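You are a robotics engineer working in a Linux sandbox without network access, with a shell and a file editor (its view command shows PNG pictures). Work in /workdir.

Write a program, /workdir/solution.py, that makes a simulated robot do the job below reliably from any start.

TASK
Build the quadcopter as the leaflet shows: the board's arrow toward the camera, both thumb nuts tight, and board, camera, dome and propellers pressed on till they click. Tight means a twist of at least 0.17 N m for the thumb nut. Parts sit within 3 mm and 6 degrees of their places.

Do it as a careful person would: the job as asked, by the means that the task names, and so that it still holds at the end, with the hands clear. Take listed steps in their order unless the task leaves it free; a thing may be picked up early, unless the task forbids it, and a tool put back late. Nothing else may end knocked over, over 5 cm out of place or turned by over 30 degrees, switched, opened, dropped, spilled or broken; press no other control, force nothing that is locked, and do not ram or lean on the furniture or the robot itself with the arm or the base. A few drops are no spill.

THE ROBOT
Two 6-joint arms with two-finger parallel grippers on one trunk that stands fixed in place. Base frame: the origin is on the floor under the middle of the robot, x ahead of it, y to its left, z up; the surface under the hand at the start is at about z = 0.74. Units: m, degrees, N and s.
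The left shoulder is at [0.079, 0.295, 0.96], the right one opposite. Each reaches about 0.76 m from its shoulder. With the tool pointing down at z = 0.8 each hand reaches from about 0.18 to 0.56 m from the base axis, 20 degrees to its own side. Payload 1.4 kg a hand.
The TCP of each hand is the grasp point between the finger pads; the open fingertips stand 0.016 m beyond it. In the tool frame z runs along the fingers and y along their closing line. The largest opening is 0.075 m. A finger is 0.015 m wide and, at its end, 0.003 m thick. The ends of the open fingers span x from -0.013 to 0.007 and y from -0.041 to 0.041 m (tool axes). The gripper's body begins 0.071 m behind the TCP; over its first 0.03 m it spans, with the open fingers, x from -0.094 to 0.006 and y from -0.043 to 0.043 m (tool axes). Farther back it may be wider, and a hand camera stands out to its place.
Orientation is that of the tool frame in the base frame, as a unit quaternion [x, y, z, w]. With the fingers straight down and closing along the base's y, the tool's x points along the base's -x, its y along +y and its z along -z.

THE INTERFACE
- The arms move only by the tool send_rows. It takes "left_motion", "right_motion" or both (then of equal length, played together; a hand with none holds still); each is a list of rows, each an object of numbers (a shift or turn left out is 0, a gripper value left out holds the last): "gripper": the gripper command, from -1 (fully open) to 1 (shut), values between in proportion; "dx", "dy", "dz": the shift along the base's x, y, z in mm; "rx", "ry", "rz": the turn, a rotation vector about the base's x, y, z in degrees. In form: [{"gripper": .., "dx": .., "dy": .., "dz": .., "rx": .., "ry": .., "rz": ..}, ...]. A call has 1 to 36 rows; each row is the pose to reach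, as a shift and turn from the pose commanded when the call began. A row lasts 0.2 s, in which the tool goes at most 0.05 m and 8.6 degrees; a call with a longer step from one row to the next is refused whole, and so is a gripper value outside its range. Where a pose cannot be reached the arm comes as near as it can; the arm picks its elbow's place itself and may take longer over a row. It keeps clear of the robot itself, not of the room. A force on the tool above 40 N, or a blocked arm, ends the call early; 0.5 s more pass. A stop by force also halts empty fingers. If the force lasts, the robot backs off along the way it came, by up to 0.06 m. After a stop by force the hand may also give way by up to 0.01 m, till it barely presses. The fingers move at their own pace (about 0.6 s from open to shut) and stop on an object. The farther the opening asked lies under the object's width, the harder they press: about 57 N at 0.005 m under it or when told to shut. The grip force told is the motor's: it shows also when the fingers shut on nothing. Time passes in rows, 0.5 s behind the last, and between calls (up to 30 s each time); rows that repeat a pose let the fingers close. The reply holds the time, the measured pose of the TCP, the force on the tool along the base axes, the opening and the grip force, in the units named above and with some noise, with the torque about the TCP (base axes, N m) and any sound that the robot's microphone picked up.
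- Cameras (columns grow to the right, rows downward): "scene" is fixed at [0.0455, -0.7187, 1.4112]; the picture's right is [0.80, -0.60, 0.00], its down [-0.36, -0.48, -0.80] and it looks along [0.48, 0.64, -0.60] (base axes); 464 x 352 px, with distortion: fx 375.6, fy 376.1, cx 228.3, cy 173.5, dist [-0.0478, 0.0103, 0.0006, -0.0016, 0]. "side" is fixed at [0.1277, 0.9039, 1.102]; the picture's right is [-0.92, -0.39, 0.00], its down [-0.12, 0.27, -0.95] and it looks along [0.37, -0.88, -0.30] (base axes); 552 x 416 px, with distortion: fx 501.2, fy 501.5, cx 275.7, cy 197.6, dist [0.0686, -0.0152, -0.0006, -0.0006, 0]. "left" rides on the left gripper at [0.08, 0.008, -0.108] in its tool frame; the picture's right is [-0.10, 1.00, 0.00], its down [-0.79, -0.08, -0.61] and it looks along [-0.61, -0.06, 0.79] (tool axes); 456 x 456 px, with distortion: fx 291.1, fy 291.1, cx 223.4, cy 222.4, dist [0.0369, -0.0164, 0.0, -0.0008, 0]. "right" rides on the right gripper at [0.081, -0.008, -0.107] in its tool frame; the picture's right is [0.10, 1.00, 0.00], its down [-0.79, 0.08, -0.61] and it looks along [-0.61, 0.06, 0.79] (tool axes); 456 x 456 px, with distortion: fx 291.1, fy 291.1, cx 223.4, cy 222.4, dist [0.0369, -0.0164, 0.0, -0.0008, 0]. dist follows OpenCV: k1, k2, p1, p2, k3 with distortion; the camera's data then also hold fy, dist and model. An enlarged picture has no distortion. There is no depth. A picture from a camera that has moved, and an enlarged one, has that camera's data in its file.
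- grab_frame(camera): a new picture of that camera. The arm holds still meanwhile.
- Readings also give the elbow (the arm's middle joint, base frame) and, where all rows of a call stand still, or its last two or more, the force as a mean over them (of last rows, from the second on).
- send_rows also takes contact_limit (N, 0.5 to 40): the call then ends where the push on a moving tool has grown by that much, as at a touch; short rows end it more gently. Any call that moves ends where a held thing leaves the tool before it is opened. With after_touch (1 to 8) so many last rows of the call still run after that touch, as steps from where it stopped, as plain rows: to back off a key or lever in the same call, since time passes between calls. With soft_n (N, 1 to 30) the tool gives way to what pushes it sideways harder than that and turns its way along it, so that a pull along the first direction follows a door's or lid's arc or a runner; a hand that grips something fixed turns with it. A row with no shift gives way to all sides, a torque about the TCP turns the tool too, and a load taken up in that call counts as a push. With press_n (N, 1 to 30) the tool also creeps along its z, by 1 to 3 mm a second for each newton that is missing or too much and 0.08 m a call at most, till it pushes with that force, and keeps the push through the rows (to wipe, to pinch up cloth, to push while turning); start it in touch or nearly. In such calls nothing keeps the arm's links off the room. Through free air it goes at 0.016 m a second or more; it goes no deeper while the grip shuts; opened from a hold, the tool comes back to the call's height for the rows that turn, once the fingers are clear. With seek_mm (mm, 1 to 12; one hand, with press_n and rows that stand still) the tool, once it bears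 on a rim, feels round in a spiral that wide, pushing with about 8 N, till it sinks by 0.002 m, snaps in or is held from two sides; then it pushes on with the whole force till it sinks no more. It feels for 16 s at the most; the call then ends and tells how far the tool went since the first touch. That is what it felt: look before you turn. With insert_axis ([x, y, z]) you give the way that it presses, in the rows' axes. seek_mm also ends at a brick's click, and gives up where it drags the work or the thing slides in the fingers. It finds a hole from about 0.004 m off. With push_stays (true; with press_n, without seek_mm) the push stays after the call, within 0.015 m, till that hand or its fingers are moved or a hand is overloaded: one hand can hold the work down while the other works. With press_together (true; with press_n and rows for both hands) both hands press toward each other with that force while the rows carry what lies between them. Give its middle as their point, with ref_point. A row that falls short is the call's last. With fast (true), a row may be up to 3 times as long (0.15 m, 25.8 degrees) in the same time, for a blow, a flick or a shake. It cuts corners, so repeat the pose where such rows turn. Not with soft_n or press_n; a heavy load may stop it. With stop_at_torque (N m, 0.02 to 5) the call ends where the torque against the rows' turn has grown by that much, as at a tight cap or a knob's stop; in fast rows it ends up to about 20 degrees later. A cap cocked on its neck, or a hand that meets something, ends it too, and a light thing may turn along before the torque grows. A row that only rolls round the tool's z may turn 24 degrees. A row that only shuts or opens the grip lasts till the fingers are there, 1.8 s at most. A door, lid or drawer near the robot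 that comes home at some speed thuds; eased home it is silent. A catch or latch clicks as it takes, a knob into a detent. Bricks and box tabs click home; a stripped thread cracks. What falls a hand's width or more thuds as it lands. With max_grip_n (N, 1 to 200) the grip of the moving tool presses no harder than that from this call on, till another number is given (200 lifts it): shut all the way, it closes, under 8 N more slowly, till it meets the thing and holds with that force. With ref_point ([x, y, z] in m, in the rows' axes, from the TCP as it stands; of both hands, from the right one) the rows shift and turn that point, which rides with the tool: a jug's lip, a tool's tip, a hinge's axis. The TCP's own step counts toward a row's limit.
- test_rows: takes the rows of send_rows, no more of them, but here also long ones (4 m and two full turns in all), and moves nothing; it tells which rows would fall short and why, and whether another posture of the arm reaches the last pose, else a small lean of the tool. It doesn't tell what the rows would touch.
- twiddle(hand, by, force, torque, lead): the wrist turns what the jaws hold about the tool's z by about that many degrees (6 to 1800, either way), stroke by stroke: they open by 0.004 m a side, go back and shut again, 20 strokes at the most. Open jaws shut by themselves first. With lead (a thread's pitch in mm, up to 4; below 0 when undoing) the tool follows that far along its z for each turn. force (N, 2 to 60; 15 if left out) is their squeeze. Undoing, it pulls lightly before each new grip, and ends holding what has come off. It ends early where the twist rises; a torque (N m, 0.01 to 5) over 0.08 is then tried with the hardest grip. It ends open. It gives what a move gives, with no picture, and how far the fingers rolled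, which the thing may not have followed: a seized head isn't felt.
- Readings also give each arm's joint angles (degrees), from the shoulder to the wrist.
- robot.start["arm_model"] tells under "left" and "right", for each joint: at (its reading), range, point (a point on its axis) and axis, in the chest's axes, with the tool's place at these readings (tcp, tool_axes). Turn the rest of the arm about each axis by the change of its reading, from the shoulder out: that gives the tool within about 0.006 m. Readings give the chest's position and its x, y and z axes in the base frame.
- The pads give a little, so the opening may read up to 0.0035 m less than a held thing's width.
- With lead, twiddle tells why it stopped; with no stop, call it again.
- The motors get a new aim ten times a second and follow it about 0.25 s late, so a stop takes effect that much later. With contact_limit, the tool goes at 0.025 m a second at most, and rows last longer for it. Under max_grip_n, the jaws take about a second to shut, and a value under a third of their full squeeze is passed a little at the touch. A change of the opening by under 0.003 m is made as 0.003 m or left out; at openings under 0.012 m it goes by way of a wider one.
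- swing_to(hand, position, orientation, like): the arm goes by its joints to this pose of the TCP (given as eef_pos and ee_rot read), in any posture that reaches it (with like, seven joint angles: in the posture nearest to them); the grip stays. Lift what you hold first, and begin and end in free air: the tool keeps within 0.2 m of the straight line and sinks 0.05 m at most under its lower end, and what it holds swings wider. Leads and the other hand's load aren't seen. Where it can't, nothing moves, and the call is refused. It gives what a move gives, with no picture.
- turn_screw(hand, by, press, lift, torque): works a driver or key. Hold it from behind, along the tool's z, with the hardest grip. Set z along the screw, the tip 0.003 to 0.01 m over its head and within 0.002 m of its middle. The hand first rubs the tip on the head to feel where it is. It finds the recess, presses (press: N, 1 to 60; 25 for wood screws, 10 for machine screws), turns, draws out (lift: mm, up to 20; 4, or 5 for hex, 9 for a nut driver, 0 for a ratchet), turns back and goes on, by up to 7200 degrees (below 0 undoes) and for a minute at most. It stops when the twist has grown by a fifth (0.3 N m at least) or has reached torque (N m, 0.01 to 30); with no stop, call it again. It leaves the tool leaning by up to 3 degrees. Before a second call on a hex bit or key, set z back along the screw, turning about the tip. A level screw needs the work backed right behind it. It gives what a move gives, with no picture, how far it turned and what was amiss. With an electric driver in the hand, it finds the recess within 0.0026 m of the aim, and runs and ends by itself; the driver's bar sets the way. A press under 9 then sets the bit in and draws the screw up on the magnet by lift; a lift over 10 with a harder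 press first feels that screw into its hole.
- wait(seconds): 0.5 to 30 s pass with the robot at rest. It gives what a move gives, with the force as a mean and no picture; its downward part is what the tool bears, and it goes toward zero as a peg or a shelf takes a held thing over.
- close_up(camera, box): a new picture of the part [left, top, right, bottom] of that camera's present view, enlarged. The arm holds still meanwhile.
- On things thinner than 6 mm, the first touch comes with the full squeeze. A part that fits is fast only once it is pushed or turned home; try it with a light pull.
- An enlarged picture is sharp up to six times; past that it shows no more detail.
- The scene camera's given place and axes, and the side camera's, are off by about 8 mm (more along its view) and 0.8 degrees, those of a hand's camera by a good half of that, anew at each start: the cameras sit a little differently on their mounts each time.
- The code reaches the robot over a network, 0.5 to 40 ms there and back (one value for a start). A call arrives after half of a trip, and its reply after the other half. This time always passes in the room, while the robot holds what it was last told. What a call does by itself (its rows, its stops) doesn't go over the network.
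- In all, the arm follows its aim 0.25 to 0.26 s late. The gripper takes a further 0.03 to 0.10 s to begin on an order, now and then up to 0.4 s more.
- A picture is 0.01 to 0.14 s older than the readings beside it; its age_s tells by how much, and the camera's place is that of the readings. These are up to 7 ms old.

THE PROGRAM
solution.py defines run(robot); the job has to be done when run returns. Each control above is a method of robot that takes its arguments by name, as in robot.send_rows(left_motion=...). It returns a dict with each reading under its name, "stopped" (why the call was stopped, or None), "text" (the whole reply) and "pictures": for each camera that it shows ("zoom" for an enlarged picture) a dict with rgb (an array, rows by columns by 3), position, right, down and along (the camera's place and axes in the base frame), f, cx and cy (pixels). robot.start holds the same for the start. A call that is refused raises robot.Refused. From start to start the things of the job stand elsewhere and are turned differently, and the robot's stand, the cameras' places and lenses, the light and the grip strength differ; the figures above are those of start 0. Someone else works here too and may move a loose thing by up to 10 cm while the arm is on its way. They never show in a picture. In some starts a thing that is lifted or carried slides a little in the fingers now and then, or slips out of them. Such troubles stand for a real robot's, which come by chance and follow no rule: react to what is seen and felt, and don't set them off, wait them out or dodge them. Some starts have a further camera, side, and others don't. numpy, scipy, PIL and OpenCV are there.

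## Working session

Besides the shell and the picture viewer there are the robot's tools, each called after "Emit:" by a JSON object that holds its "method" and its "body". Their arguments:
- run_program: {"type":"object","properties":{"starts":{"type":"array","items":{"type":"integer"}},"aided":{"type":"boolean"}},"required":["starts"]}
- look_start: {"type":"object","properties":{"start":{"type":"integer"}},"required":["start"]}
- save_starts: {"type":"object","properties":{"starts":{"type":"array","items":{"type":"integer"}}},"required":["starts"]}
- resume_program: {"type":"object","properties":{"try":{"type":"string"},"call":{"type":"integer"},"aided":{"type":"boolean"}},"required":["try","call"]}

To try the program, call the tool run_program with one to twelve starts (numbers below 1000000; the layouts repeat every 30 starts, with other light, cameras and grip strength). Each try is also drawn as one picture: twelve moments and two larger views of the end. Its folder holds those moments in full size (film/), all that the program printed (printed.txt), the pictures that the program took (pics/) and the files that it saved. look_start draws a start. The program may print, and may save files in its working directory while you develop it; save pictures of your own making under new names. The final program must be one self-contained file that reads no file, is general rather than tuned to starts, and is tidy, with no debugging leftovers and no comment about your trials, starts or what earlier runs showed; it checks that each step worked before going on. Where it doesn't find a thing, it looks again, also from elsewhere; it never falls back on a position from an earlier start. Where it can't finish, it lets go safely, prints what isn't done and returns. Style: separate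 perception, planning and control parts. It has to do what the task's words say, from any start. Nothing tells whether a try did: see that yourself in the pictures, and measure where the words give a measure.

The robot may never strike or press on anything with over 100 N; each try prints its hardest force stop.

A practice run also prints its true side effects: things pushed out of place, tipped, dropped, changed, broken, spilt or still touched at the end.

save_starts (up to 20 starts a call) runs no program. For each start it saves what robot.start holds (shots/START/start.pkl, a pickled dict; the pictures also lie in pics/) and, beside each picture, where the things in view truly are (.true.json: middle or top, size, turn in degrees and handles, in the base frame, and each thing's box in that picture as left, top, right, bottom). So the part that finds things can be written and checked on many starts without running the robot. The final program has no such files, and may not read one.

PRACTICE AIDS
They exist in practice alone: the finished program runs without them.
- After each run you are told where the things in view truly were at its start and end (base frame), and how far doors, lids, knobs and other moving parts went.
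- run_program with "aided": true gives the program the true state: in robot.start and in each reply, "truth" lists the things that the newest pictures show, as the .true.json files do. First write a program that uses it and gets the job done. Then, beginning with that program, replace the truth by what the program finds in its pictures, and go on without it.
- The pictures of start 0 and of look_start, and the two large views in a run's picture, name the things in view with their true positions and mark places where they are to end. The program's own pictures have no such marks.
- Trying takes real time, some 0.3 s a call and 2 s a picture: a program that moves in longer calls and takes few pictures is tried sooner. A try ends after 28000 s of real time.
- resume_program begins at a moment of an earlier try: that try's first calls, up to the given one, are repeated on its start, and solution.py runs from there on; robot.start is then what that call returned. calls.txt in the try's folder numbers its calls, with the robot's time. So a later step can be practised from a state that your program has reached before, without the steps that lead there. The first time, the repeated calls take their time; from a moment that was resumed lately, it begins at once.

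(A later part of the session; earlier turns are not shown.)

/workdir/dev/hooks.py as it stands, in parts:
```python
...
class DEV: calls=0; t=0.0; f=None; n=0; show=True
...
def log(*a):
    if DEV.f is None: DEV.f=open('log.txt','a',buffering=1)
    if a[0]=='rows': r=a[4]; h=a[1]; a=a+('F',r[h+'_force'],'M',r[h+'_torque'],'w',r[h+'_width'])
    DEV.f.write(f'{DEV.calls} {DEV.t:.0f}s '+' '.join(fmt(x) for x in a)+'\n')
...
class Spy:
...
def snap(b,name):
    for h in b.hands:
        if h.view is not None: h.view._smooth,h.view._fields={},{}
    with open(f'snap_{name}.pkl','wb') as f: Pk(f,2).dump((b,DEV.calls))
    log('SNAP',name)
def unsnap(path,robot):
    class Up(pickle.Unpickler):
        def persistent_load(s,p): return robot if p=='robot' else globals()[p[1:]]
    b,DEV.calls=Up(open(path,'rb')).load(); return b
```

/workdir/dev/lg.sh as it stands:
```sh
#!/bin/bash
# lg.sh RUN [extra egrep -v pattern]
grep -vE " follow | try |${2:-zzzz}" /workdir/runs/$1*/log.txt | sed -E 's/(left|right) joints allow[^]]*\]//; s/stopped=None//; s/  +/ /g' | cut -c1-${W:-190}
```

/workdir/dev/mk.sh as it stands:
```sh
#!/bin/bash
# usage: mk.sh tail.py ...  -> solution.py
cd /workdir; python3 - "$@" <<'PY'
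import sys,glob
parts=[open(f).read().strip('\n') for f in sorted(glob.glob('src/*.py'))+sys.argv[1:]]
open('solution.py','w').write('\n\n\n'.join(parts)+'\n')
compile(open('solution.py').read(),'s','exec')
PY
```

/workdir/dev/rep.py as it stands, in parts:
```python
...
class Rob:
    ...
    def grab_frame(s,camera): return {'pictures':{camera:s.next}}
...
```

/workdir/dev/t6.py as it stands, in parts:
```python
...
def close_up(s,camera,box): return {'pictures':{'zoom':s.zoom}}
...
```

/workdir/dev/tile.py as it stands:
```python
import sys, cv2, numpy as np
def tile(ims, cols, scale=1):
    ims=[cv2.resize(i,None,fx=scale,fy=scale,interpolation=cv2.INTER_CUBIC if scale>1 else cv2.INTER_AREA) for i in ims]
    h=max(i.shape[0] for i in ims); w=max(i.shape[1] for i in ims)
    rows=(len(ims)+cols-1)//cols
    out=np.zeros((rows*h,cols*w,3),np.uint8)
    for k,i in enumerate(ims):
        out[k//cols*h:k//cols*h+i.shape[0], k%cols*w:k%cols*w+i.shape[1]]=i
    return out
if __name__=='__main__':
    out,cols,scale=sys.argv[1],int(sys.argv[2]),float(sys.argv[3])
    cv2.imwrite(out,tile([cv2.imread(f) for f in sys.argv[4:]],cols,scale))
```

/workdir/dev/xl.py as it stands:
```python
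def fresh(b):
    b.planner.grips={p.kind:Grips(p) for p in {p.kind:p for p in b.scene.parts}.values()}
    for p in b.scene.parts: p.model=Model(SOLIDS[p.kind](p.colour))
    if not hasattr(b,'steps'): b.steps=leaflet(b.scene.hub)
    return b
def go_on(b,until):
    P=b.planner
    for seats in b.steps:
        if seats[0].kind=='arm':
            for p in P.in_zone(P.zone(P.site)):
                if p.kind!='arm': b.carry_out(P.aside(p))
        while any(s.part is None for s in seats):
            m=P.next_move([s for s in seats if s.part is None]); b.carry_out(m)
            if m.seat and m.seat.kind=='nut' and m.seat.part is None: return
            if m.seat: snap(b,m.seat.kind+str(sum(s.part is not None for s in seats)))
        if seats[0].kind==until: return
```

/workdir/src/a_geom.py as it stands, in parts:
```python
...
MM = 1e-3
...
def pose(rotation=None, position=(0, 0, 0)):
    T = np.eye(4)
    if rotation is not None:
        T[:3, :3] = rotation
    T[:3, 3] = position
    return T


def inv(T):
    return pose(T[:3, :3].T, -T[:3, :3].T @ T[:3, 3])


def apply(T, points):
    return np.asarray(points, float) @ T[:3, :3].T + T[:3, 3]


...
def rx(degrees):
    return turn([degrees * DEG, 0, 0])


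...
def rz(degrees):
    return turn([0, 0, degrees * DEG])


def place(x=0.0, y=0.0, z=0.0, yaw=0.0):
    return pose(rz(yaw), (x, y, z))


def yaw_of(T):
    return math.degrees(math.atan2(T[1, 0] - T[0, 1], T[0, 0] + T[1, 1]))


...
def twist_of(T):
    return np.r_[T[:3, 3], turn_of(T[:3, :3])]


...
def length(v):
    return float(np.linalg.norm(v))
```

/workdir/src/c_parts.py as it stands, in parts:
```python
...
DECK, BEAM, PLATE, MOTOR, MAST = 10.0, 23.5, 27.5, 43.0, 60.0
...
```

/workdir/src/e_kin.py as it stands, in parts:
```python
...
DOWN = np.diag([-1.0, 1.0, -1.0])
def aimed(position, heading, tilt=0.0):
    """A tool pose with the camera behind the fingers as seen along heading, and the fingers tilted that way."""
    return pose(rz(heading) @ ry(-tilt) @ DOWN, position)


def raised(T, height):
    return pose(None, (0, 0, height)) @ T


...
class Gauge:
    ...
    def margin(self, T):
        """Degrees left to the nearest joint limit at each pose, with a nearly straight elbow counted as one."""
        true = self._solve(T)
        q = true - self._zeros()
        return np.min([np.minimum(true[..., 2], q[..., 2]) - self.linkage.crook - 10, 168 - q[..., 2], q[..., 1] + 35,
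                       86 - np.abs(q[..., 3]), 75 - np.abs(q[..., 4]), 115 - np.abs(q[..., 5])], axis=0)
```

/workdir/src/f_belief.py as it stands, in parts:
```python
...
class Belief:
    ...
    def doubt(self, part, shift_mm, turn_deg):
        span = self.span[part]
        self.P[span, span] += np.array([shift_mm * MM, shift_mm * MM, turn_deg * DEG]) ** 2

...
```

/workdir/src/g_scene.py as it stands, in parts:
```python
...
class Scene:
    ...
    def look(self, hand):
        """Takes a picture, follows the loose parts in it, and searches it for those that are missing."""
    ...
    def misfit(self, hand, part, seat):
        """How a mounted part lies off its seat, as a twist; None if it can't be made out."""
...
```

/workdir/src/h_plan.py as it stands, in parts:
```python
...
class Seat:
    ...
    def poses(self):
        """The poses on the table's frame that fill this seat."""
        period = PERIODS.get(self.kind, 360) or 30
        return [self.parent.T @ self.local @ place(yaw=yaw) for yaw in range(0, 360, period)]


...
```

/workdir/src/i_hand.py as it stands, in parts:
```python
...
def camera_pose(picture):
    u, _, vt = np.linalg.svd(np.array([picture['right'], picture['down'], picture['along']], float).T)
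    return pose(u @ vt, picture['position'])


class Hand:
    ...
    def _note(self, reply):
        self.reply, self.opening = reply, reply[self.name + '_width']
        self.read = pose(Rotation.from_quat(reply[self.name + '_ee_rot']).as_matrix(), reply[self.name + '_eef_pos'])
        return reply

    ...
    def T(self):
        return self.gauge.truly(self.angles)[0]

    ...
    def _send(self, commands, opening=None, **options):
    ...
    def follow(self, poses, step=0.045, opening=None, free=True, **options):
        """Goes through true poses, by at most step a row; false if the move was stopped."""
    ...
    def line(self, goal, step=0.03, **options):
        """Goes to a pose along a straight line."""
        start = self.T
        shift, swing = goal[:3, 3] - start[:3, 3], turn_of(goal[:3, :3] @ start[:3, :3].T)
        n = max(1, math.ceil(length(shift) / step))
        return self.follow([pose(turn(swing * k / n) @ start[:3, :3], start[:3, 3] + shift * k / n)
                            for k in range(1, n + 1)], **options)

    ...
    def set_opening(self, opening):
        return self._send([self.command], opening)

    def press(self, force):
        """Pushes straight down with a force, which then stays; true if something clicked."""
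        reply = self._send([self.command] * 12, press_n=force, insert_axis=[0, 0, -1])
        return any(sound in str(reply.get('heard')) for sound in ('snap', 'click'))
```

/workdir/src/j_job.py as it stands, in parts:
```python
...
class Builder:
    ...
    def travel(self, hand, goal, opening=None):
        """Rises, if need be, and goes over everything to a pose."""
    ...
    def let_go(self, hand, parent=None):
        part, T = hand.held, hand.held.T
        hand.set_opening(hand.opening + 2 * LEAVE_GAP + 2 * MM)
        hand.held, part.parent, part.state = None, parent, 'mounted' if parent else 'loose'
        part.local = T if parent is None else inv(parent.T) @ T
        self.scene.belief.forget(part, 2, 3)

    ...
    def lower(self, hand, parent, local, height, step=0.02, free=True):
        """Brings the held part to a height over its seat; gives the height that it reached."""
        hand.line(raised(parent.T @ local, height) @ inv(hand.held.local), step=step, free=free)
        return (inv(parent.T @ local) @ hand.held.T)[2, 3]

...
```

Emit:
{"method": "resume_program", "body": {"try": "014_start0", "call": 85}}

```text
start 0: the program ran to its end; ended at 163 s after 79 calls; force stops 0; side effects: none; picture: runs/020_start0/film.png
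truly, at the start (base frame, m): quadcopter hub middle [0.515, 0.034, 0.773], turned 179.0 degrees; motor arm middle [0.477, -0.193, 0.765], turned -165.0 degrees; rotor guard middle [0.454, -0.354, 0.754], turned 132.0 degrees; motor arm middle [0.459, 0.146, 0.765], turned -178.0 degrees; rotor guard middle [0.621, 0.267, 0.754], turned 89.0 degrees; motor arm middle [0.481, 0.264, 0.765], turned 92.0 degrees; rotor guard middle [0.596, 0.393, 0.754], turned -78.0 degrees; motor arm middle [0.634, -0.167, 0.765], turned -113.0 degrees; rotor guard middle [0.678, -0.345, 0.754], turned -71.0 degrees; top plate middle [0.49, -0.1, 0.748], turned 0.0 degrees; flight battery middle [0.295, 0.305, 0.755], turned 24.0 degrees; kit propeller middle [0.295, -0.302, 0.748], turned -96.0 degrees; kit propeller middle [0.364, 0.382, 0.748], turned 175.0 degrees; kit propeller middle [0.442, 0.426, 0.748], turned 1.0 degrees; kit propeller middle [0.374, 0.022, 0.748], turned 3.0 degrees; control board middle [0.372, 0.31, 0.745], turned 150.0 degrees
truly, at the end (base frame, m): quadcopter hub middle [0.357, 0.003, 0.773], turned -91.0 degrees; motor arm middle [0.477, -0.193, 0.765], turned -165.0 degrees; rotor guard middle [0.454, -0.354, 0.754], turned 132.0 degrees; motor arm middle [0.459, 0.146, 0.765], turned -178.0 degrees; rotor guard middle [0.621, 0.267, 0.754], turned 89.0 degrees; motor arm middle [0.481, 0.264, 0.765], turned 92.0 degrees; rotor guard middle [0.596, 0.393, 0.754], turned -78.0 degrees; motor arm middle [0.634, -0.167, 0.765], turned -113.0 degrees; rotor guard middle [0.678, -0.345, 0.754], turned -71.0 degrees; top plate middle [0.49, -0.1, 0.748], turned 0.0 degrees; flight battery middle [0.315, 0.251, 0.755], turned 24.0 degrees; kit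 propeller middle [0.295, -0.302, 0.748], turned -96.0 degrees; kit propeller middle [0.364, 0.382, 0.748], turned 175.0 degrees; kit propeller middle [0.442, 0.426, 0.748], turned 1.0 degrees; kit propeller middle [0.367, -0.237, 0.748], turned -30.0 degrees; control board middle [0.357, 0.003, 0.756], turned -92.0 degrees
```

```bash
cd /workdir; dev/lg.sh 020 " rows | held |gripped|take error" | cut -c1-190 | head -60; python3 dev/tile.py v/a.png 2 1 $(ls runs/020*/s0*.jpg | head -4)
```

```text
85 0s MOVE red camera left 0.83 tilt 0.00 [36.44 18.84] [29.7 -0.18] -89.74 seat
103 104s HOVER red camera [-0.11 0.45 9.6 -0.27 0.23 -0.04]
104 106s TAP -0.96 [ 0.38 -0.21 1.38 -0.22 0.05 -0.18]
105 106s SEEN red camera [ 0.32 0.28 1.7 -0.14 0.1 -0.05]
105 106s SNAP in
106 109s PRESS 8 False [-0.22 0.36 0.21 -0.12 -0.06 0.13]
109 109s in hand 0.76 [-0.01 -0.05 0.03 -0.09 0.01 -0.1 ] hub 0.80 [-0.64 0.63 -0.83 0.56 0.09 0.06] rel [ 0.49 0.11 1.7 -0.88 -0.08 -0.13]
110 113s PRESS 14 False [-0.43 -1.12 -2.16 -0.69 -0.08 -0.22]
113 113s in hand 0.77 [-0.02 -0.03 -0.01 -0.09 0.07 -0.04] hub 0.83 [-1.05 0.57 3.71 7.32 0.1 0.09] rel [ 0.44 -0.29 1.76 -8.08 -0.13 -0.29]
114 116s PRESS 22 False [ 0.07 -1.28 -3.45 -0.92 -0.08 -0.22]
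117 116s in hand 0.77 [-0.04 0.01 -0.01 0. 0.14 0.01] hub 0.83 [-0.54 0.12 2.78 7.72 0.15 0.08] rel [ 0.4 -0.31 1.84 -8.67 -0.06 -0.34]
118 119s PRESS 30 False [ 0.58 -2. -4.53 -1.73 -0.1 -0.46]
121 119s in hand 0.77 [-0.03 -0.02 0.02 0. 0.12 -0.07] hub 0.81 [ 0.21 -0.21 3.05 9.48 0.26 0.02] rel [ 0.4 -0.38 2.37 -11.35 -0.16 -0.5 ]
126 124s misfit red camera 0.78 181.40 [-0.18 0.26 1.24 -0.21 0.12 -1.46]
126 124s SNAP camera1
126 124s MOVE green board left 2.45 tilt 0.00 [36.3 30.73] [35.43 -0.12] -89.95 seat
145 146s HOVER green board [-0.68 -0.52 8.38 -0.22 0.28 0.2 ]
146 147s TAP -2.00 [ 0.72 -0.48 0.87 0.01 0.18 -0.2 ]
147 147s SEEN green board [ 0.05 0.01 1.13 0.05 0.14 -0.17]
147 147s SNAP in
148 151s PRESS 8 False [ 0.3 -0.05 -0.71 -0.01 -0.16 -0.38]
151 151s in hand 0.85 [-0. 0.22 -0.33 0.18 0.07 0.03] hub 0.83 [ 0.33 -0.04 -1.24 0.03 0.07 0.03] rel [ 0.43 0.3 0.8 0.17 -0.11 -0.4 ]
152 154s PRESS 14 False [ 0.6 0.08 -1.39 -0.13 -0.39 -0.48]
155 154s in hand 0.85 [-0.04 0.24 -0.35 0.24 0.21 0.15] hub 0.82 [ 0.21 -0.19 -2.32 0.05 0.17 0.04] rel [ 0.46 0.49 0.64 0.08 -0.26 -0.36]
156 157s PRESS 22 True [ 0.67 -0.8 -4.18 -0.7 -0.74 -0.59]
159 157s in hand 0.87 [-0.18 0.19 -0.05 0.59 0.99 0.27] hub 0.83 [ 0.86 -0.62 -3.68 0.08 0.24 -0.1 ] rel [-0.11 0.25 -0.21 -0.2 0.07 -0.15]
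164 163s misfit green board 0.85 158.20 [-0.1 0.11 0.01 -0.07 0.68 -0.33]
164 163s SNAP board1
```

View /workdir/v/a.png

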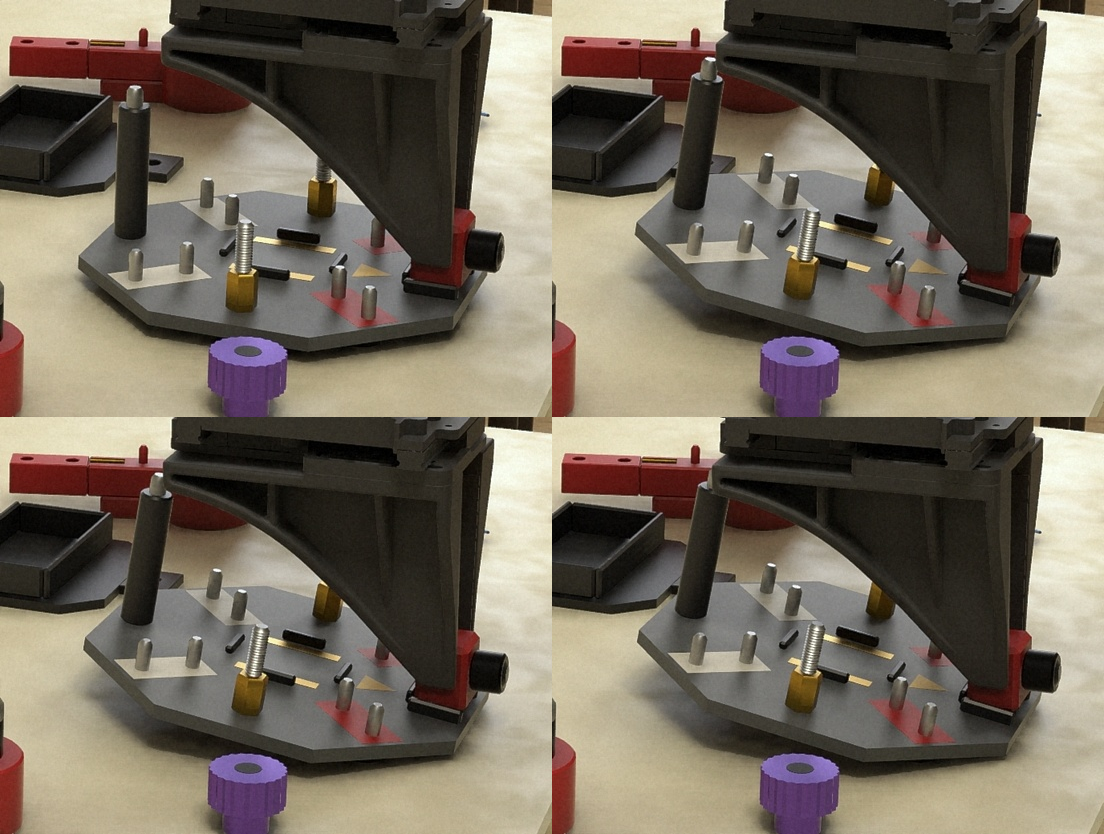

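```bash
cd /workdir
cat >> dev/xl.py <<'EOF'
def side(robot,p,w=.16,cam='side'):
    pic=robot.start['pictures'].get(cam) or robot.grab_frame(camera=cam)['pictures'][cam]
    robot.start['pictures'][cam]=pic
    q=apply(inv(camera_pose(pic)),p); u=q[:2]/q[2]*pic['f']+(pic['cx'],pic['cy']); r=w/2*pic['f']/q[2]
    z=robot.close_up(camera=cam,box=[int(u[0]-r),int(u[1]-r*.7),int(u[0]+r),int(u[1]+r*.7)])['pictures']['zoom']
    cv2.imwrite(f's{DEV.calls:04d}.jpg',z['rgb'][:,:,::-1])
EOF
cat > dev/x2.py <<'EOF'
def run(robot):
    robot=Spy(robot); b=fresh(unsnap('/workdir/runs/019_start0/snap_nut_on.pkl',robot)); sc=b.scene
    h=b.hands[0]; nut=h.held; seat=min(b.steps[4],key=lambda s:length(s.poses()[0][:3,3]-nut.T[:3,3])); S=seat.poses()[0]
    log('H',b.lower(h,sc.hub,seat.local,2*MM,.004,False)/MM); side(robot,S[:3,3],.1)
    for k in range(7):
        r=h._note(robot.twiddle(hand='left',by=360,lead=1.5,torque=.22))
        log('TW',r,twist_of(inv(S)@nut.T)/U,h.opening,r['left_force'],r['left_torque']); side(robot,S[:3,3],.1)
EOF
dev/mk.sh dev/hooks.py dev/xl.py dev/x2.py
```

```text
(no output)
```

Emit:
{"method": "resume_program", "body": {"try": "019_start0", "call": 358}}

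```text
start 0: the program ran to its end; ended at 433 s after 17 calls; force stops 0; side effects: qd top is still touched; qd nut1 is still touched; picture: runs/021_start0/film.png
truly, at the start (base frame, m): quadcopter hub middle [0.515, 0.034, 0.773], turned 179.0 degrees; motor arm middle [0.477, -0.193, 0.765], turned -165.0 degrees; rotor guard middle [0.454, -0.354, 0.754], turned 132.0 degrees; motor arm middle [0.459, 0.146, 0.765], turned -178.0 degrees; rotor guard middle [0.621, 0.267, 0.754], turned 89.0 degrees; motor arm middle [0.481, 0.264, 0.765], turned 92.0 degrees; rotor guard middle [0.596, 0.393, 0.754], turned -78.0 degrees; motor arm middle [0.634, -0.167, 0.765], turned -113.0 degrees; rotor guard middle [0.678, -0.345, 0.754], turned -71.0 degrees; top plate middle [0.49, -0.1, 0.748], turned 0.0 degrees; flight battery middle [0.295, 0.305, 0.755], turned 24.0 degrees; kit propeller middle [0.295, -0.302, 0.748], turned -96.0 degrees; kit propeller middle [0.364, 0.382, 0.748], turned 175.0 degrees; kit propeller middle [0.442, 0.426, 0.748], turned 1.0 degrees; kit propeller middle [0.374, 0.022, 0.748], turned 3.0 degrees; control board middle [0.372, 0.31, 0.745], turned 150.0 degrees
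truly, at the end (base frame, m): quadcopter hub middle [0.359, 0.002, 0.773], turned -80.0 degrees; motor arm middle [0.309, -0.067, 0.766], turned -126.0 degrees; rotor guard middle [0.454, -0.354, 0.754], turned 132.0 degrees; motor arm middle [0.29, 0.052, 0.766], turned 143.0 degrees; rotor guard middle [0.621, 0.267, 0.754], turned 89.0 degrees; motor arm middle [0.409, 0.071, 0.766], turned 52.0 degrees; rotor guard middle [0.596, 0.393, 0.754], turned -78.0 degrees; motor arm middle [0.428, -0.048, 0.766], turned -37.0 degrees; rotor guard middle [0.678, -0.345, 0.754], turned -71.0 degrees; top plate middle [0.358, 0.003, 0.774], turned -79.0 degrees; flight battery middle [0.315, 0.251, 0.755], turned 24.0 degrees; kit propeller middle [0.295, -0.302, 0.748], turned -96.0 degrees; kit propeller middle [0.364, 0.382, 0.748], turned 175.0 degrees; kit propeller middle [0.442, 0.426, 0.748], turned 1.0 degrees; kit propeller middle [0.367, -0.237, 0.748], turned -30.0 degrees; control board middle [0.359, 0.002, 0.756], turned -81.0 degrees
```

```bash
cd /workdir; W=600 dev/lg.sh 021 " rows | held |gripped|take error" | head -60; python3 dev/tile.py v/a.png 4 .6 $(ls runs/021*/s0*.jpg | head -8)
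```

```text
359 378s H 5.93
362 421s TW stopped=the grip shut on nothing stopped: the grip shut on nothing fingers rolled=0.0 strokes=0 [ 7.73 5.8 -6.78 1.38 -1.1 -37. ] 0.05 [2.0, -2.3, 1.4] [-0.05, 0.04, -0.05]
364 423s TW stopped=the jaws are shut, and hold nothing stopped: the jaws are shut, and hold nothing fingers rolled=0.0 strokes=0 [ 8.45 5.87 -6.66 1.27 -1.42 -37.44] 0.05 [1.2, -1.7, 1.0] [-0.06, -0.02, -0.04]
366 425s TW stopped=the jaws are shut, and hold nothing stopped: the jaws are shut, and hold nothing fingers rolled=0.0 strokes=0 [ 8.96 5.24 -6.6 1.92 -1.85 -37.67] 0.05 [1.4, -2.3, 0.8] [0.03, -0.03, -0.11]
368 427s TW stopped=the jaws are shut, and hold nothing stopped: the jaws are shut, and hold nothing fingers rolled=0.0 strokes=0 [ 8.8 5.28 -6.6 2.07 -1.89 -37.77] 0.05 [0.5, -0.7, 1.1] [0.0, 0.01, -0.07]
370 429s TW stopped=the jaws are shut, and hold nothing stopped: the jaws are shut, and hold nothing fingers rolled=0.0 strokes=0 [ 8.78 5.23 -6.61 2.29 -2.03 -37.88] 0.05 [0.4, -1.2, 0.9] [-0.03, 0.0, -0.06]
372 431s TW stopped=the jaws are shut, and hold nothing stopped: the jaws are shut, and hold nothing fingers rolled=0.0 strokes=0 [ 8.81 5.08 -6.61 2.44 -2.08 -37.99] 0.05 [0.8, -1.4, 0.7] [-0.01, 0.02, -0.07]
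374 433s TW stopped=the jaws are shut, and hold nothing stopped: the jaws are shut, and hold nothing fingers rolled=0.0 strokes=0 [ 8.75 5.13 -6.51 2.6 -2.12 -37.98] 0.04 [0.5, -1.6, 1.5] [0.02, -0.01, -0.09]
```

View /workdir/v/a.png

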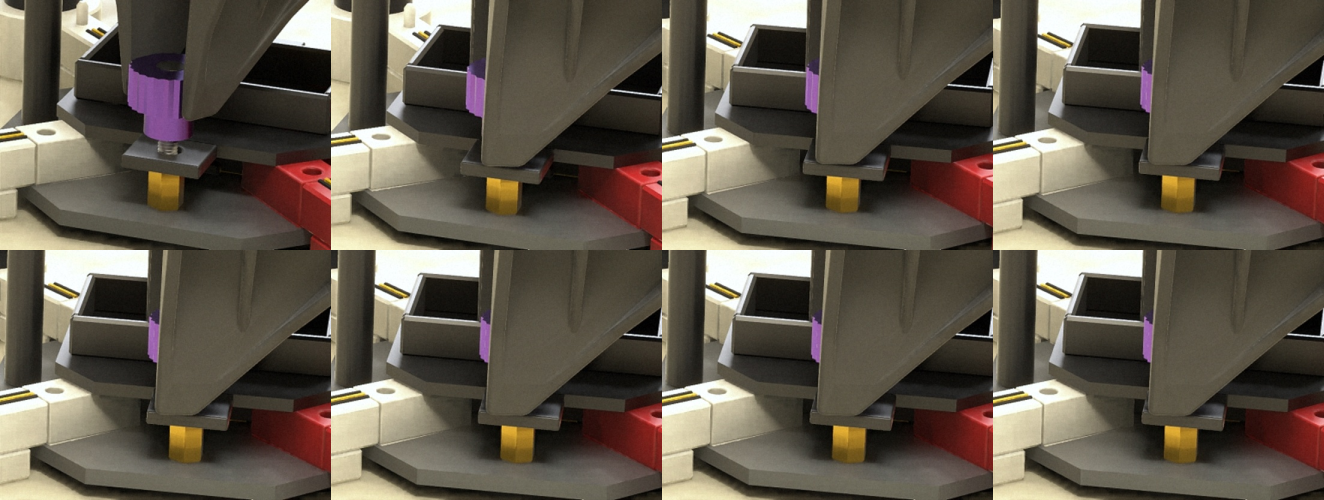

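```bash
cd /workdir
python3 - <<'EOF'
p='src/j_job.py'; s=open(p).read()
s+='''
    def other(self, hand):
        return self.hands[1] if hand is self.hands[0] else self.hands[0]

    def hold_down(self, hand, part, point, force):
        """Presses the shut fingertips on a point of a part, leaning out of the other hand's way."""
        def tool(back, up):
            R = rz(yaw_of(self.scene.hub.T) + 90) @ rx(-35 * hand.side) @ DOWN
            return pose(R, apply(part.T, point) - R @ (0, 0, 16 * MM + back) + (0, 0, up))

        self.travel(hand, tool(0.09, 0.02), 0)
        self.scene.look(hand)
        hand.line(tool(0.015, 0.015))
        self.scene.look(hand)
        hand.line(tool(0, 0.003), step=0.01)
        hand.press(force)
        log('HOLD', twist_of(inv(tool(0, 0)) @ hand.T) / U)

    def lift_off(self, hand):
        hand.press(1)
        hand.line(raised(hand.T, 0.02) @ place(z=-0.09), free=False)
'''
open(p,'w').write(s)
EOF
cat > dev/x2.py <<'EOF'
def torque(h,n=4):
    return np.mean([h._note(h.robot.wait(seconds=.5))[h.name+'_torque'] for _ in range(n)],axis=0)
def run(robot):
    robot=Spy(robot); b=fresh(unsnap('/workdir/runs/019_start0/snap_nut_on.pkl',robot)); sc=b.scene
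    h=b.hands[0]; nut=h.held; seat=min(b.steps[4],key=lambda s:length(s.poses()[0][:3,3]-nut.T[:3,3]))
    log('H',b.lower(h,sc.hub,seat.local,4*MM,.004,False)/MM); b.let_go(h,sc.hub); nut.local=raised(seat.local,6*MM); seat.part=nut
    g=b.other(h); arm=[s.part for s in b.steps[2][:2] if s.part.T[1,3]*g.side>0][0]
    b.hold_down(g,arm,apply(inv(arm.T),arm.T[:3,3]+(0,g.side*8*MM,MOTOR*MM)),8)
    side(robot,sc.hub.T[:3,3]+(0,0,.08),.4); side(robot,sc.hub.T[:3,3]+(0,0,.08),.4,'scene')
    def tool(heading,height):
        R=aimed((0,0,0),heading)[:3,:3]; return pose(R,(sc.hub.T@seat.local)[:3,3]+(0,0,height+(9+16)*MM)-R@(1*MM,0,0))
    ok=[a for a in range(-200,200,5) if h.gauge.margin(tool(a,0))>3]; log('RANGE',ok)
    hi,lo=max(ok),min(ok); height=6*MM; now=yaw_of(h.T@pose(DOWN)); lo=max(lo,hi-180)
    snap(b,'hold')
    for k in range(5):
        h.follow([tool(a,height) for a in np.linspace(now,hi,int(abs(hi-now)/8)+2)[1:]],opening=.036)
        sc.look(h); off=sc.misfit(h,nut,seat.local); log('AT',twist_of(inv(tool(hi,height))@h.T)/U)
        if off is not None: height=off[2]; nut.local=raised(seat.local,height)
        h._send([h.command]*2,0,max_grip_n=15); log('GRIP',h.opening/MM,h.reply['left_grasp_force'],torque(h))
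        for a,c in ((hi,(hi+lo)/2),((hi+lo)/2,lo)):
            h.follow([tool(x,height-(1+2*(hi-x)/360)*MM) for x in np.linspace(a,c,13)[1:]],free=False)
            log('TURNED',twist_of(inv(tool(c,height))@h.T)/U,torque(h),h.reply.get('heard'))
        h.set_opening(.036); now=lo; side(robot,nut.T[:3,3],.1)
    snap(b,'turned')
EOF
dev/mk.sh dev/hooks.py dev/xl.py dev/x2.py
```

```text
(no output)
```

Emit:
{"method": "resume_program", "body": {"try": "019_start0", "call": 358}}

```text
start 0: the program ran to its end; ended at 529 s after 117 calls; force stops 0; side effects: qd arm3 is still touched; picture: runs/022_start0/film.png
truly, at the start (base frame, m): quadcopter hub middle [0.515, 0.034, 0.773], turned 179.0 degrees; motor arm middle [0.477, -0.193, 0.765], turned -165.0 degrees; rotor guard middle [0.454, -0.354, 0.754], turned 132.0 degrees; motor arm middle [0.459, 0.146, 0.765], turned -178.0 degrees; rotor guard middle [0.621, 0.267, 0.754], turned 89.0 degrees; motor arm middle [0.481, 0.264, 0.765], turned 92.0 degrees; rotor guard middle [0.596, 0.393, 0.754], turned -78.0 degrees; motor arm middle [0.634, -0.167, 0.765], turned -113.0 degrees; rotor guard middle [0.678, -0.345, 0.754], turned -71.0 degrees; top plate middle [0.49, -0.1, 0.748], turned 0.0 degrees; flight battery middle [0.295, 0.305, 0.755], turned 24.0 degrees; kit propeller middle [0.295, -0.302, 0.748], turned -96.0 degrees; kit propeller middle [0.364, 0.382, 0.748], turned 175.0 degrees; kit propeller middle [0.442, 0.426, 0.748], turned 1.0 degrees; kit propeller middle [0.374, 0.022, 0.748], turned 3.0 degrees; control board middle [0.372, 0.31, 0.745], turned 150.0 degrees
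truly, at the end (base frame, m): quadcopter hub middle [0.355, 0.003, 0.773], turned -90.0 degrees; motor arm middle [0.295, -0.057, 0.766], turned -136.0 degrees; rotor guard middle [0.454, -0.354, 0.754], turned 132.0 degrees; motor arm middle [0.295, 0.064, 0.766], turned 134.0 degrees; rotor guard middle [0.621, 0.267, 0.754], turned 89.0 degrees; motor arm middle [0.416, 0.063, 0.766], turned 43.0 degrees; rotor guard middle [0.596, 0.393, 0.754], turned -78.0 degrees; motor arm middle [0.416, -0.055, 0.766], turned -42.0 degrees; rotor guard middle [0.678, -0.345, 0.754], turned -71.0 degrees; top plate middle [0.354, 0.003, 0.773], turned -90.0 degrees; flight battery middle [0.315, 0.251, 0.755], turned 24.0 degrees; kit propeller middle [0.295, -0.302, 0.748], turned -96.0 degrees; kit propeller middle [0.364, 0.382, 0.748], turned 175.0 degrees; kit propeller middle [0.442, 0.426, 0.748], turned 1.0 degrees; kit propeller middle [0.367, -0.237, 0.748], turned -30.0 degrees; control board middle [0.355, 0.003, 0.756], turned -90.0 degrees
```

```bash
cd /workdir; W=200 dev/lg.sh 022 " rows | held |gripped|take error" | head -60; grep " rows " runs/022*/log.txt | grep -v "stopped=None" | cut -c1-300;  python3 dev/tile.py v/a.png 2 1 $(ls runs/022*/s0*.jpg | head -2) $(ls runs/022*/s0*.jpg | tail -1) $(ls runs/022*/o*seat.jpg | tail -1)
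```

```text
359 378s H 5.88
366 387s HOLD [ 0.31 0.32 0.96 -1.54 0.2 0.46]
370 387s RANGE [-160, -155, -150, -145, -140, -135, -130, -125, -120, -115, -110, -105, -100, -95, -90, -85, -80, -75, -70, -65, -60, -55, -50, -45, -40, -35, -30, -25, -20, -15, -10, -5, 0, 5, 10, 15
370 387s SNAP hold
374 394s misfit purple nut 0.79 112.00 [-0.31 0.4 5.5 -0.22 -0.69 -0.22]
374 394s AT [-0.6 0.84 0.58 -0.09 -0. 0.01]
379 401s GRIP 24.10 13.00 [-0.07 -0.04 -0.01]
384 408s TURNED [ 0.26 0.8 -0.22 -0.05 0.33 -0.2 ] [-0.07 -0.02 0.07] None
389 415s TURNED [ 0.82 1.09 -0.47 -0.34 0.03 -0.01] [0.04 0.11 0.03] None
395 422s misfit purple nut 0.79 114.40 [-0.18 -0.09 5.11 -0.2 -0.84 -1.72]
395 422s AT [-0.65 -0.05 -0.38 -0.32 0.18 0.17]
400 430s GRIP 24.10 13.40 [ 0.01 0.06 -0.01]
405 437s TURNED [ 0.5 -0. -0.53 0.14 0.04 0.04] [-0.02 -0.03 0.08] None
410 444s TURNED [ 0.39 0.66 -0.64 -0.24 0.08 0.01] [0.05 0.1 0.05] None
416 451s misfit purple nut 0.79 114.40 [-0.22 -0.1 4.6 -0.09 -0.88 -2. ]
416 451s AT [-0.97 -0.08 -0.31 -0.13 -0.03 0.02]
421 458s GRIP 24.10 12.90 [-0.1 -0.03 -0.02]
426 465s TURNED [-0.03 0.18 -0.61 -0.01 -0.05 -0.1 ] [-0.07 0.01 0.07] None
431 472s TURNED [-0.16 0.18 -0.72 0.11 0.35 -0.17] [-0. 0.01 0.07] None
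437 479s misfit purple nut 0.80 112.80 [-0.2 -0.32 4.07 -0.2 -0.72 -1.33]
437 479s AT [-0.74 0.38 -0.73 -0.09 -0. 0.24]
442 486s GRIP 24.10 13.00 [-0.09 -0.05 0.04]
447 493s TURNED [ 1.18 0.26 -0.15 0.04 0.27 -0.08] [-0.07 -0.01 0.06] None
452 500s TURNED [ 0.71 -0.08 -0.54 -0.15 0.13 -0.09] [0.02 0.07 0.05] None
458 507s misfit purple nut 0.78 111.40 [-0.46 -0.28 3.39 0.13 -0.72 1.9 ]
458 507s AT [-1.13 1.03 0.24 -0.11 0.1 0.23]
463 514s GRIP 24.10 13.20 [-0. 0.03 -0.01]
468 521s TURNED [ 0.6 0.18 -0.21 0. 0.29 0.03] [-0.03 0.02 0.06] None
473 528s TURNED [ 0.89 -0.69 -0.07 -0.1 0.04 0. ] [-0.04 0.05 0.03] None
475 529s SNAP turned
```

View /workdir/v/a.png

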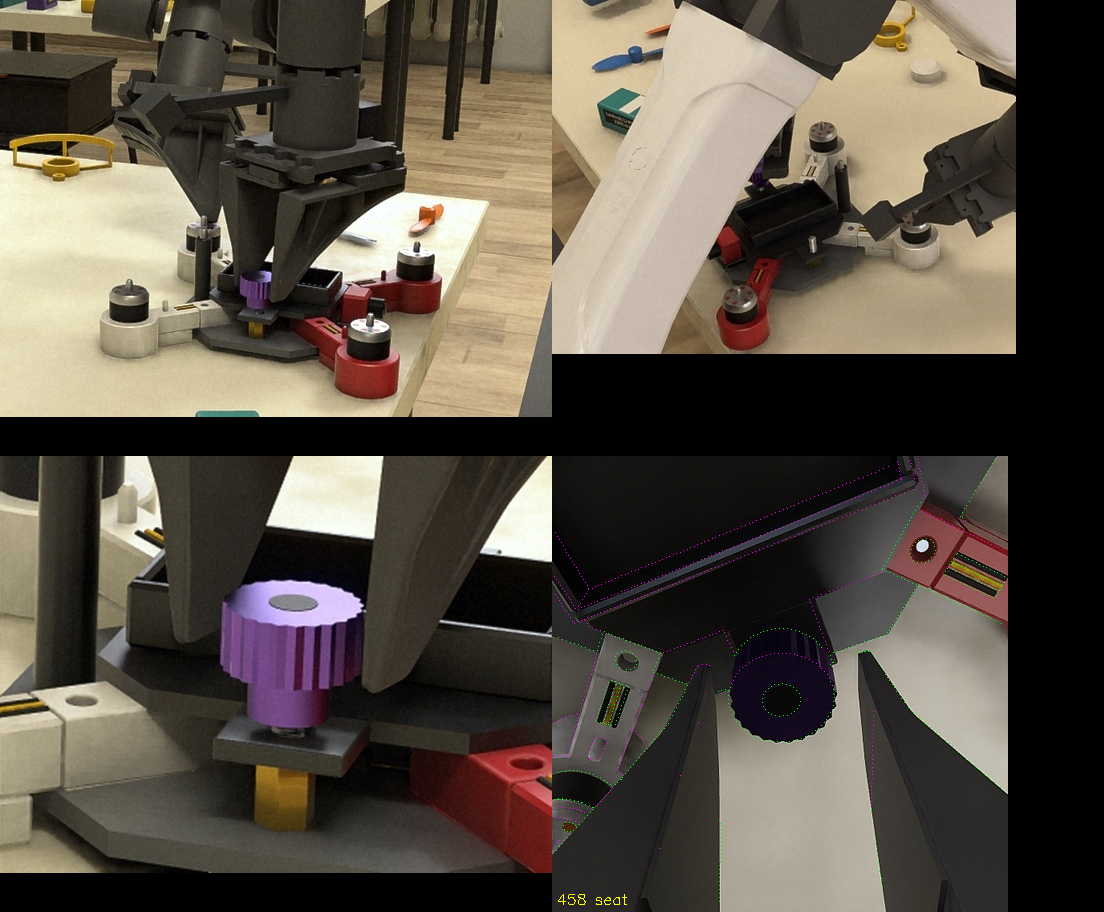

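```bash
cd /workdir; cat > dev/x2.py <<'EOF'
def torque(h,n=4):
    return np.mean([h._note(h.robot.wait(seconds=.5))[h.name+'_torque'] for _ in range(n)],axis=0)
def run(robot):
    robot=Spy(robot); b=fresh(unsnap('/workdir/runs/022_start0/snap_turned.pkl',robot)); sc=b.scene
    h=b.hands[0]; seat=[s for s in b.steps[4] if s.part][0]; nut=seat.part
    def tool(heading,height):
        R=aimed((0,0,0),heading)[:3,:3]; return pose(R,(sc.hub.T@seat.local)[:3,3]+(0,0,height+(9+16)*MM)-R@(1*MM,0,0))
    ok=[a for a in range(-200,200,5) if h.gauge.margin(tool(a,0))>3]
    hi,lo=max(ok),min(ok); height=3*MM; lo=max(lo,hi-180); log('RANGE',hi,lo)
    def back():
        nonlocal height
        now=yaw_of(h.T@pose(DOWN))
        h.follow([tool(a,height) for a in np.linspace(now,hi,int(abs(hi-now)/8)+2)[1:]],opening=.036)
        sc.look(h); off=sc.misfit(h,nut,seat.local)
        if off is not None: height=off[2]; nut.local=raised(seat.local,height)
    tight=False
    for k in range(9):
        back(); snap(b,f'stroke{k}')
        h._send([h.command]*2,0,max_grip_n=10)
        for a in np.arange(hi,lo,-45):
            h.follow([tool(x,height-(.5+(hi-x)/360)*MM) for x in np.linspace(a,a-45,7)[1:]],free=False)
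            t=torque(h,3); log('TURNED',a-45,twist_of(inv(tool(a-45,height))@h.T)/U,t,h.reply.get('heard'),h.reply['left_grasp_force'])
            if t[2]>.16: tight=True; break
        h.set_opening(.036)
        if tight: break
    back(); h._send([h.command]*2,0,max_grip_n=200)
    for a in np.arange(hi-3,hi-60,-3):
        h.follow([tool(a,height-.5*MM)],free=False); heard=h.reply.get('heard')
        t=torque(h,3); log('FINE',a,twist_of(inv(tool(a,height))@h.T)/U,t,heard,h.reply['left_grasp_force'])
        if heard or t[2]>1.3: break
    h.set_opening(.036); back()
EOF
dev/mk.sh dev/hooks.py dev/xl.py dev/x2.py
```

```text
(no output)
```

Emit:
{"method": "resume_program", "body": {"try": "022_start0", "call": 475}}

```text
start 0: the program ran to its end; ended at 889 s after 283 calls; force stops 0; side effects: qd arm3 is still touched; picture: runs/023_start0/film.png
truly, at the start (base frame, m): quadcopter hub middle [0.515, 0.034, 0.773], turned 179.0 degrees; motor arm middle [0.477, -0.193, 0.765], turned -165.0 degrees; rotor guard middle [0.454, -0.354, 0.754], turned 132.0 degrees; motor arm middle [0.459, 0.146, 0.765], turned -178.0 degrees; rotor guard middle [0.621, 0.267, 0.754], turned 89.0 degrees; motor arm middle [0.481, 0.264, 0.765], turned 92.0 degrees; rotor guard middle [0.596, 0.393, 0.754], turned -78.0 degrees; motor arm middle [0.634, -0.167, 0.765], turned -113.0 degrees; rotor guard middle [0.678, -0.345, 0.754], turned -71.0 degrees; top plate middle [0.49, -0.1, 0.748], turned 0.0 degrees; flight battery middle [0.295, 0.305, 0.755], turned 24.0 degrees; kit propeller middle [0.295, -0.302, 0.748], turned -96.0 degrees; kit propeller middle [0.364, 0.382, 0.748], turned 175.0 degrees; kit propeller middle [0.442,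 0.426, 0.748], turned 1.0 degrees; kit propeller middle [0.374, 0.022, 0.748], turned 3.0 degrees; control board middle [0.372, 0.31, 0.745], turned 150.0 degrees
truly, at the end (base frame, m): quadcopter hub middle [0.357, 0.012, 0.773], turned -98.0 degrees; motor arm middle [0.29, -0.041, 0.766], turned -140.0 degrees; rotor guard middle [0.454, -0.354, 0.754], turned 132.0 degrees; motor arm middle [0.306, 0.08, 0.766], turned 125.0 degrees; rotor guard middle [0.621, 0.267, 0.754], turned 89.0 degrees; motor arm middle [0.425, 0.062, 0.766], turned 35.0 degrees; rotor guard middle [0.596, 0.393, 0.754], turned -78.0 degrees; motor arm middle [0.41, -0.054, 0.766], turned -50.0 degrees; rotor guard middle [0.678, -0.345, 0.754], turned -71.0 degrees; top plate middle [0.356, 0.012, 0.772], turned -98.0 degrees; flight battery middle [0.315, 0.251, 0.755], turned 24.0 degrees; kit propeller middle [0.295, -0.302, 0.748], turned -96.0 degrees; kit propeller middle [0.364, 0.382, 0.748], turned 175.0 degrees; kit propeller middle [0.442, 0.426, 0.748], turned 1.0 degrees; kit propeller middle [0.367, -0.237, 0.748], turned -30.0 degrees; thumb nut middle [0.652, -0.062, 0.75], turned 86.0 degrees
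```

```bash
cd /workdir; W=130 dev/lg.sh 023 " rows | held |gripped|take error|SNAP" | cut -d' ' -f1,3- | tail -42; grep " rows " runs/023*/log.txt | grep -E "heard" | cut -c1-300
```

```text
611 misfit purple nut 0.77 113.40 [-0.28 -0.79 0.07 0.08 -0.64 2.33]
616 TURNED 30 [ 0.98 0.85 0.41 -0.31 0.15 0.19] [-0.11 -0.08 0.05] None 11.40
620 TURNED -15 [ 1.56 0.44 0.42 -0.19 0.43 -0.42] [-0.02 -0.04 0.06] None 11.80
624 TURNED -60 [ 1.68 -0.17 0.29 0.08 0.38 -0.21] [ 0. -0.02 0.07] None 11.30
628 TURNED -105 [ 1.02 -1.39 0.29 0.09 0.13 -0.72] [-0.04 -0.01 0.1 ] None 11.50
633 misfit purple nut 0.78 112.40 [-0.42 -0.83 -0.42 -0.12 -0.48 0.73]
638 TURNED 30 [ 0.15 0.69 0.61 -0.45 0.21 -0.65] [-0.08 0.02 0.11] None 8.90
642 TURNED -15 [ 1.59 0.39 0.71 -0.19 0.44 -0.3 ] [-0.05 0. 0.08] None 8.50
646 TURNED -60 [-3.16 -0.37 0.57 0.05 -0.96 -0.46] [-0. 0.03 0.12] None 6.30
650 TURNED -105 [-12.56 1.76 1.27 -0.66 -2.5 0.92] [-0.04 -0.02 0.01] None 42.50
654 moved? 0.70 [-3.23 1.37 -0.07 0.15 -0.45 -0.29]
655 moved? 0.64 [-3.2 0.99 0.32 0.3 -0.19 -0.08]
655 misfit purple nut 0.76 109.80 [-3.03 0.67 0.01 -0.38 -1.15 4.49]
660 TURNED 30 [-2.5 3.1 0.2 -0.28 0.52 -0.83] [-0.07 -0. 0.12] None 8.90
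664 TURNED -15 [ 0.3 3.7 0.36 -0.13 0.68 -0.8 ] [-0.04 -0.04 0.13] None 12.10
668 TURNED -60 [ 4.64 2.62 0.4 -0.03 1.02 -0.49] [-0.07 0.01 0.04] None 6.70
672 TURNED -105 [-1.28 0.76 0.1 -0.38 -0.51 -0.05] [0.02 0.09 0.08] None 9.10
676 moved? 0.70 [-3.31 -0.45 -0.13 0.21 -0.38 -2.64]
677 moved? 0.68 [-3.33 -0.25 0.28 0.52 -0.1 -2.39]
677 misfit purple nut 0.76 112.00 [-3.03 1.21 0.42 -0.87 -1.18 -3.94]
682 FINE 72 [-2.94 0.34 0.68 0.06 0.51 -0.7 ] [-0.14 -0.06 0.11] None 56.60
686 FINE 69 [-3. 0.37 0.69 0.24 0.55 -1.16] [0.03 0.09 0.12] None 56.50
690 FINE 66 [-3.23 0.36 0.75 0.27 0.38 -1.2 ] [0.01 0.1 0.13] None 57.20
694 FINE 63 [-3.16 0.54 0.7 0.23 0.31 -1.14] [0.03 0.12 0.14] None 57.30
698 FINE 60 [-3.5 0.96 0.55 0.2 0.24 -1.24] [0.07 0.16 0.13] None 57.00
702 FINE 57 [-4.1 0.64 0.56 0.05 0.13 -1.15] [0.05 0.14 0.14] None 56.50
706 FINE 54 [-4.56 0.75 0.75 0.16 0.28 -1.32] [0.07 0.15 0.15] None 56.60
710 FINE 51 [-4.6 1.01 0.74 0.12 -0.03 -1.34] [0.08 0.13 0.14] None 56.70
714 FINE 48 [-5. 1.41 0.72 0.2 0.22 -1.37] [0.09 0.15 0.18] None 56.70
718 FINE 45 [-5.62 1.34 0.59 -0.05 0.09 -1.59] [0.11 0.17 0.17] None 57.20
722 FINE 42 [-5.67 1.86 0.65 0.18 0.01 -1.83] [0.21 0.24 0.17] None 56.60
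726 FINE 39 [-6.31 1.88 0.83 0.03 -0.07 -1.94] [0.13 0.22 0.17] None 56.50
730 FINE 36 [-6.52 2.41 0.87 0.07 0.03 -2.11] [0.17 0.23 0.18] None 56.60
734 FINE 33 [-7.39 2.66 0.72 -0.02 -0.25 -1.96] [0.08 0.18 0.22] None 56.80
738 FINE 30 [-7.93 2.84 0.81 -0.07 -0.27 -1.8 ] [0.02 0.03 0.23] None 56.60
742 FINE 27 [-8.15 3.11 0.8 -0.1 -0.3 -1.93] [0.05 0.05 0.22] None 56.40
746 FINE 24 [-8.03 3.66 0.84 0.11 -0.41 -2.18] [0.15 0.18 0.19] None 56.90
750 FINE 21 [-8.01 4.17 0.7 -0.06 -0.34 -2.01] [0.02 0.07 0.21] None 57.20
754 FINE 18 [-7.69 4.86 0.8 -0. -0.23 -1.95] [0.07 0.09 0.2 ] None 57.40
757 moved? 0.69 [-8.96 1.55 -0.03 0.27 0.11 -8.62]
758 moved? 0.68 [-8.76 1.31 0.12 0.58 0.09 -8.38]
758 misfit purple nut 0.10 116.20 [ 0.04 0.53 2.94 -0.44 1.36 1.92]
```

```bash
cd /workdir; grep SNAP runs/023*/log.txt | tr '\n' ';'; python3 - <<'EOF'
p='src/i_hand.py'; s=open(p).read()
s=s.replace("press_n=force, insert_axis=[0, 0, -1])","press_n=force, insert_axis=[0, 0, -1], push_stays=True)")
open(p,'w').write(s)
EOF
cat > dev/x2.py <<'EOF'
def torque(h,n=4):
    return np.mean([h._note(h.robot.wait(seconds=.5))[h.name+'_torque'] for _ in range(n)],axis=0)
def run(robot):
    robot=Spy(robot); b=fresh(unsnap('/workdir/runs/023_start0/snap_stroke6.pkl',robot)); sc=b.scene
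    h=b.hands[0]; g=b.hands[1]; seat=[s for s in b.steps[4] if s.part][0]; nut=seat.part
    log('RIGHT',robot.wait(seconds=1)['right_mean force']); g.press(12); log('RIGHT',robot.wait(seconds=1)['right_mean force'],g.read[:3,3]/MM)
    def tool(heading,height):
        R=aimed((0,0,0),heading)[:3,:3]; return pose(R,(sc.hub.T@seat.local)[:3,3]+(0,0,height+(9+16)*MM)-R@(1*MM,0,0))
    hi,lo=75,-105; height=0
    def back():
        now=yaw_of(h.T@pose(DOWN))
        h.follow([tool(a,height) for a in np.linspace(now,hi,int(abs(hi-now)/8)+2)[1:]],opening=.036)
        sc.belief.doubt(sc.hub,2,2); sc.look(h); sc.misfit(h,nut,seat.local)
    for k in range(3):
        h._send([h.command]*2,0,max_grip_n=200)
        for a in np.arange(hi-15,lo-1,-15):
            h.follow([tool(x,-.5*MM) for x in np.linspace(a+15,a,4)[1:]],free=False); heard=h.reply.get('heard')
            t=torque(h,3); log('FINE',a,twist_of(inv(tool(a,height))@h.T)/U,t,heard,h.reply['left_mean force'],h.reply['right_mean force'],np.array(h.reply['right_eef_pos'])/MM-g.read[:3,3]/MM)
            if heard or t[2]>1.1: break
        h.set_opening(.036); back()
        if heard or t[2]>1.1: break
EOF
dev/mk.sh dev/hooks.py dev/xl.py dev/x2.py
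```

```text
479 536s SNAP stroke0;501 566s SNAP stroke1;523 596s SNAP stroke2;545 625s SNAP stroke3;567 655s SNAP stroke4;589 684s SNAP stroke5;611 714s SNAP stroke6;633 744s SNAP stroke7;655 775s SNAP stroke8;
```

Emit:
{"method": "resume_program", "body": {"try": "023_start0", "call": 611}}

```text
start 0: the program ran to its end; ended at 905 s after 165 calls; force stops 0; side effects: qd nut1 is still touched; picture: runs/024_start0/film.png
truly, at the start (base frame, m): quadcopter hub middle [0.515, 0.034, 0.773], turned 179.0 degrees; motor arm middle [0.477, -0.193, 0.765], turned -165.0 degrees; rotor guard middle [0.454, -0.354, 0.754], turned 132.0 degrees; motor arm middle [0.459, 0.146, 0.765], turned -178.0 degrees; rotor guard middle [0.621, 0.267, 0.754], turned 89.0 degrees; motor arm middle [0.481, 0.264, 0.765], turned 92.0 degrees; rotor guard middle [0.596, 0.393, 0.754], turned -78.0 degrees; motor arm middle [0.634, -0.167, 0.765], turned -113.0 degrees; rotor guard middle [0.678, -0.345, 0.754], turned -71.0 degrees; top plate middle [0.49, -0.1, 0.748], turned 0.0 degrees; flight battery middle [0.295, 0.305, 0.755], turned 24.0 degrees; kit propeller middle [0.295, -0.302, 0.748], turned -96.0 degrees; kit propeller middle [0.364, 0.382, 0.748], turned 175.0 degrees; kit propeller middle [0.442, 0.426, 0.748], turned 1.0 degrees; kit propeller middle [0.374, 0.022, 0.748], turned 3.0 degrees; control board middle [0.372, 0.31, 0.745], turned 150.0 degrees
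truly, at the end (base frame, m): quadcopter hub middle [0.386, 0.036, 0.773], turned -44.0 degrees; motor arm middle [0.386, -0.049, 0.766], turned -91.0 degrees; rotor guard middle [0.454, -0.354, 0.754], turned 132.0 degrees; motor arm middle [0.301, 0.036, 0.766], turned 179.0 degrees; rotor guard middle [0.621, 0.267, 0.754], turned 89.0 degrees; motor arm middle [0.385, 0.121, 0.766], turned 89.0 degrees; rotor guard middle [0.596, 0.393, 0.754], turned -78.0 degrees; motor arm middle [0.471, 0.037, 0.766], turned -1.0 degrees; rotor guard middle [0.678, -0.345, 0.754], turned -71.0 degrees; top plate middle [0.386, 0.036, 0.772], turned -43.0 degrees; flight battery middle [0.315, 0.251, 0.755], turned 24.0 degrees; kit propeller middle [0.295, -0.302, 0.748], turned -96.0 degrees; kit propeller middle [0.364, 0.382, 0.748], turned 175.0 degrees; kit propeller middle [0.442, 0.426, 0.748], turned 1.0 degrees; kit propeller middle [0.367, -0.237, 0.748], turned -30.0 degrees; thumb nut middle [0.652, -0.062, 0.75], turned 86.0 degrees
```

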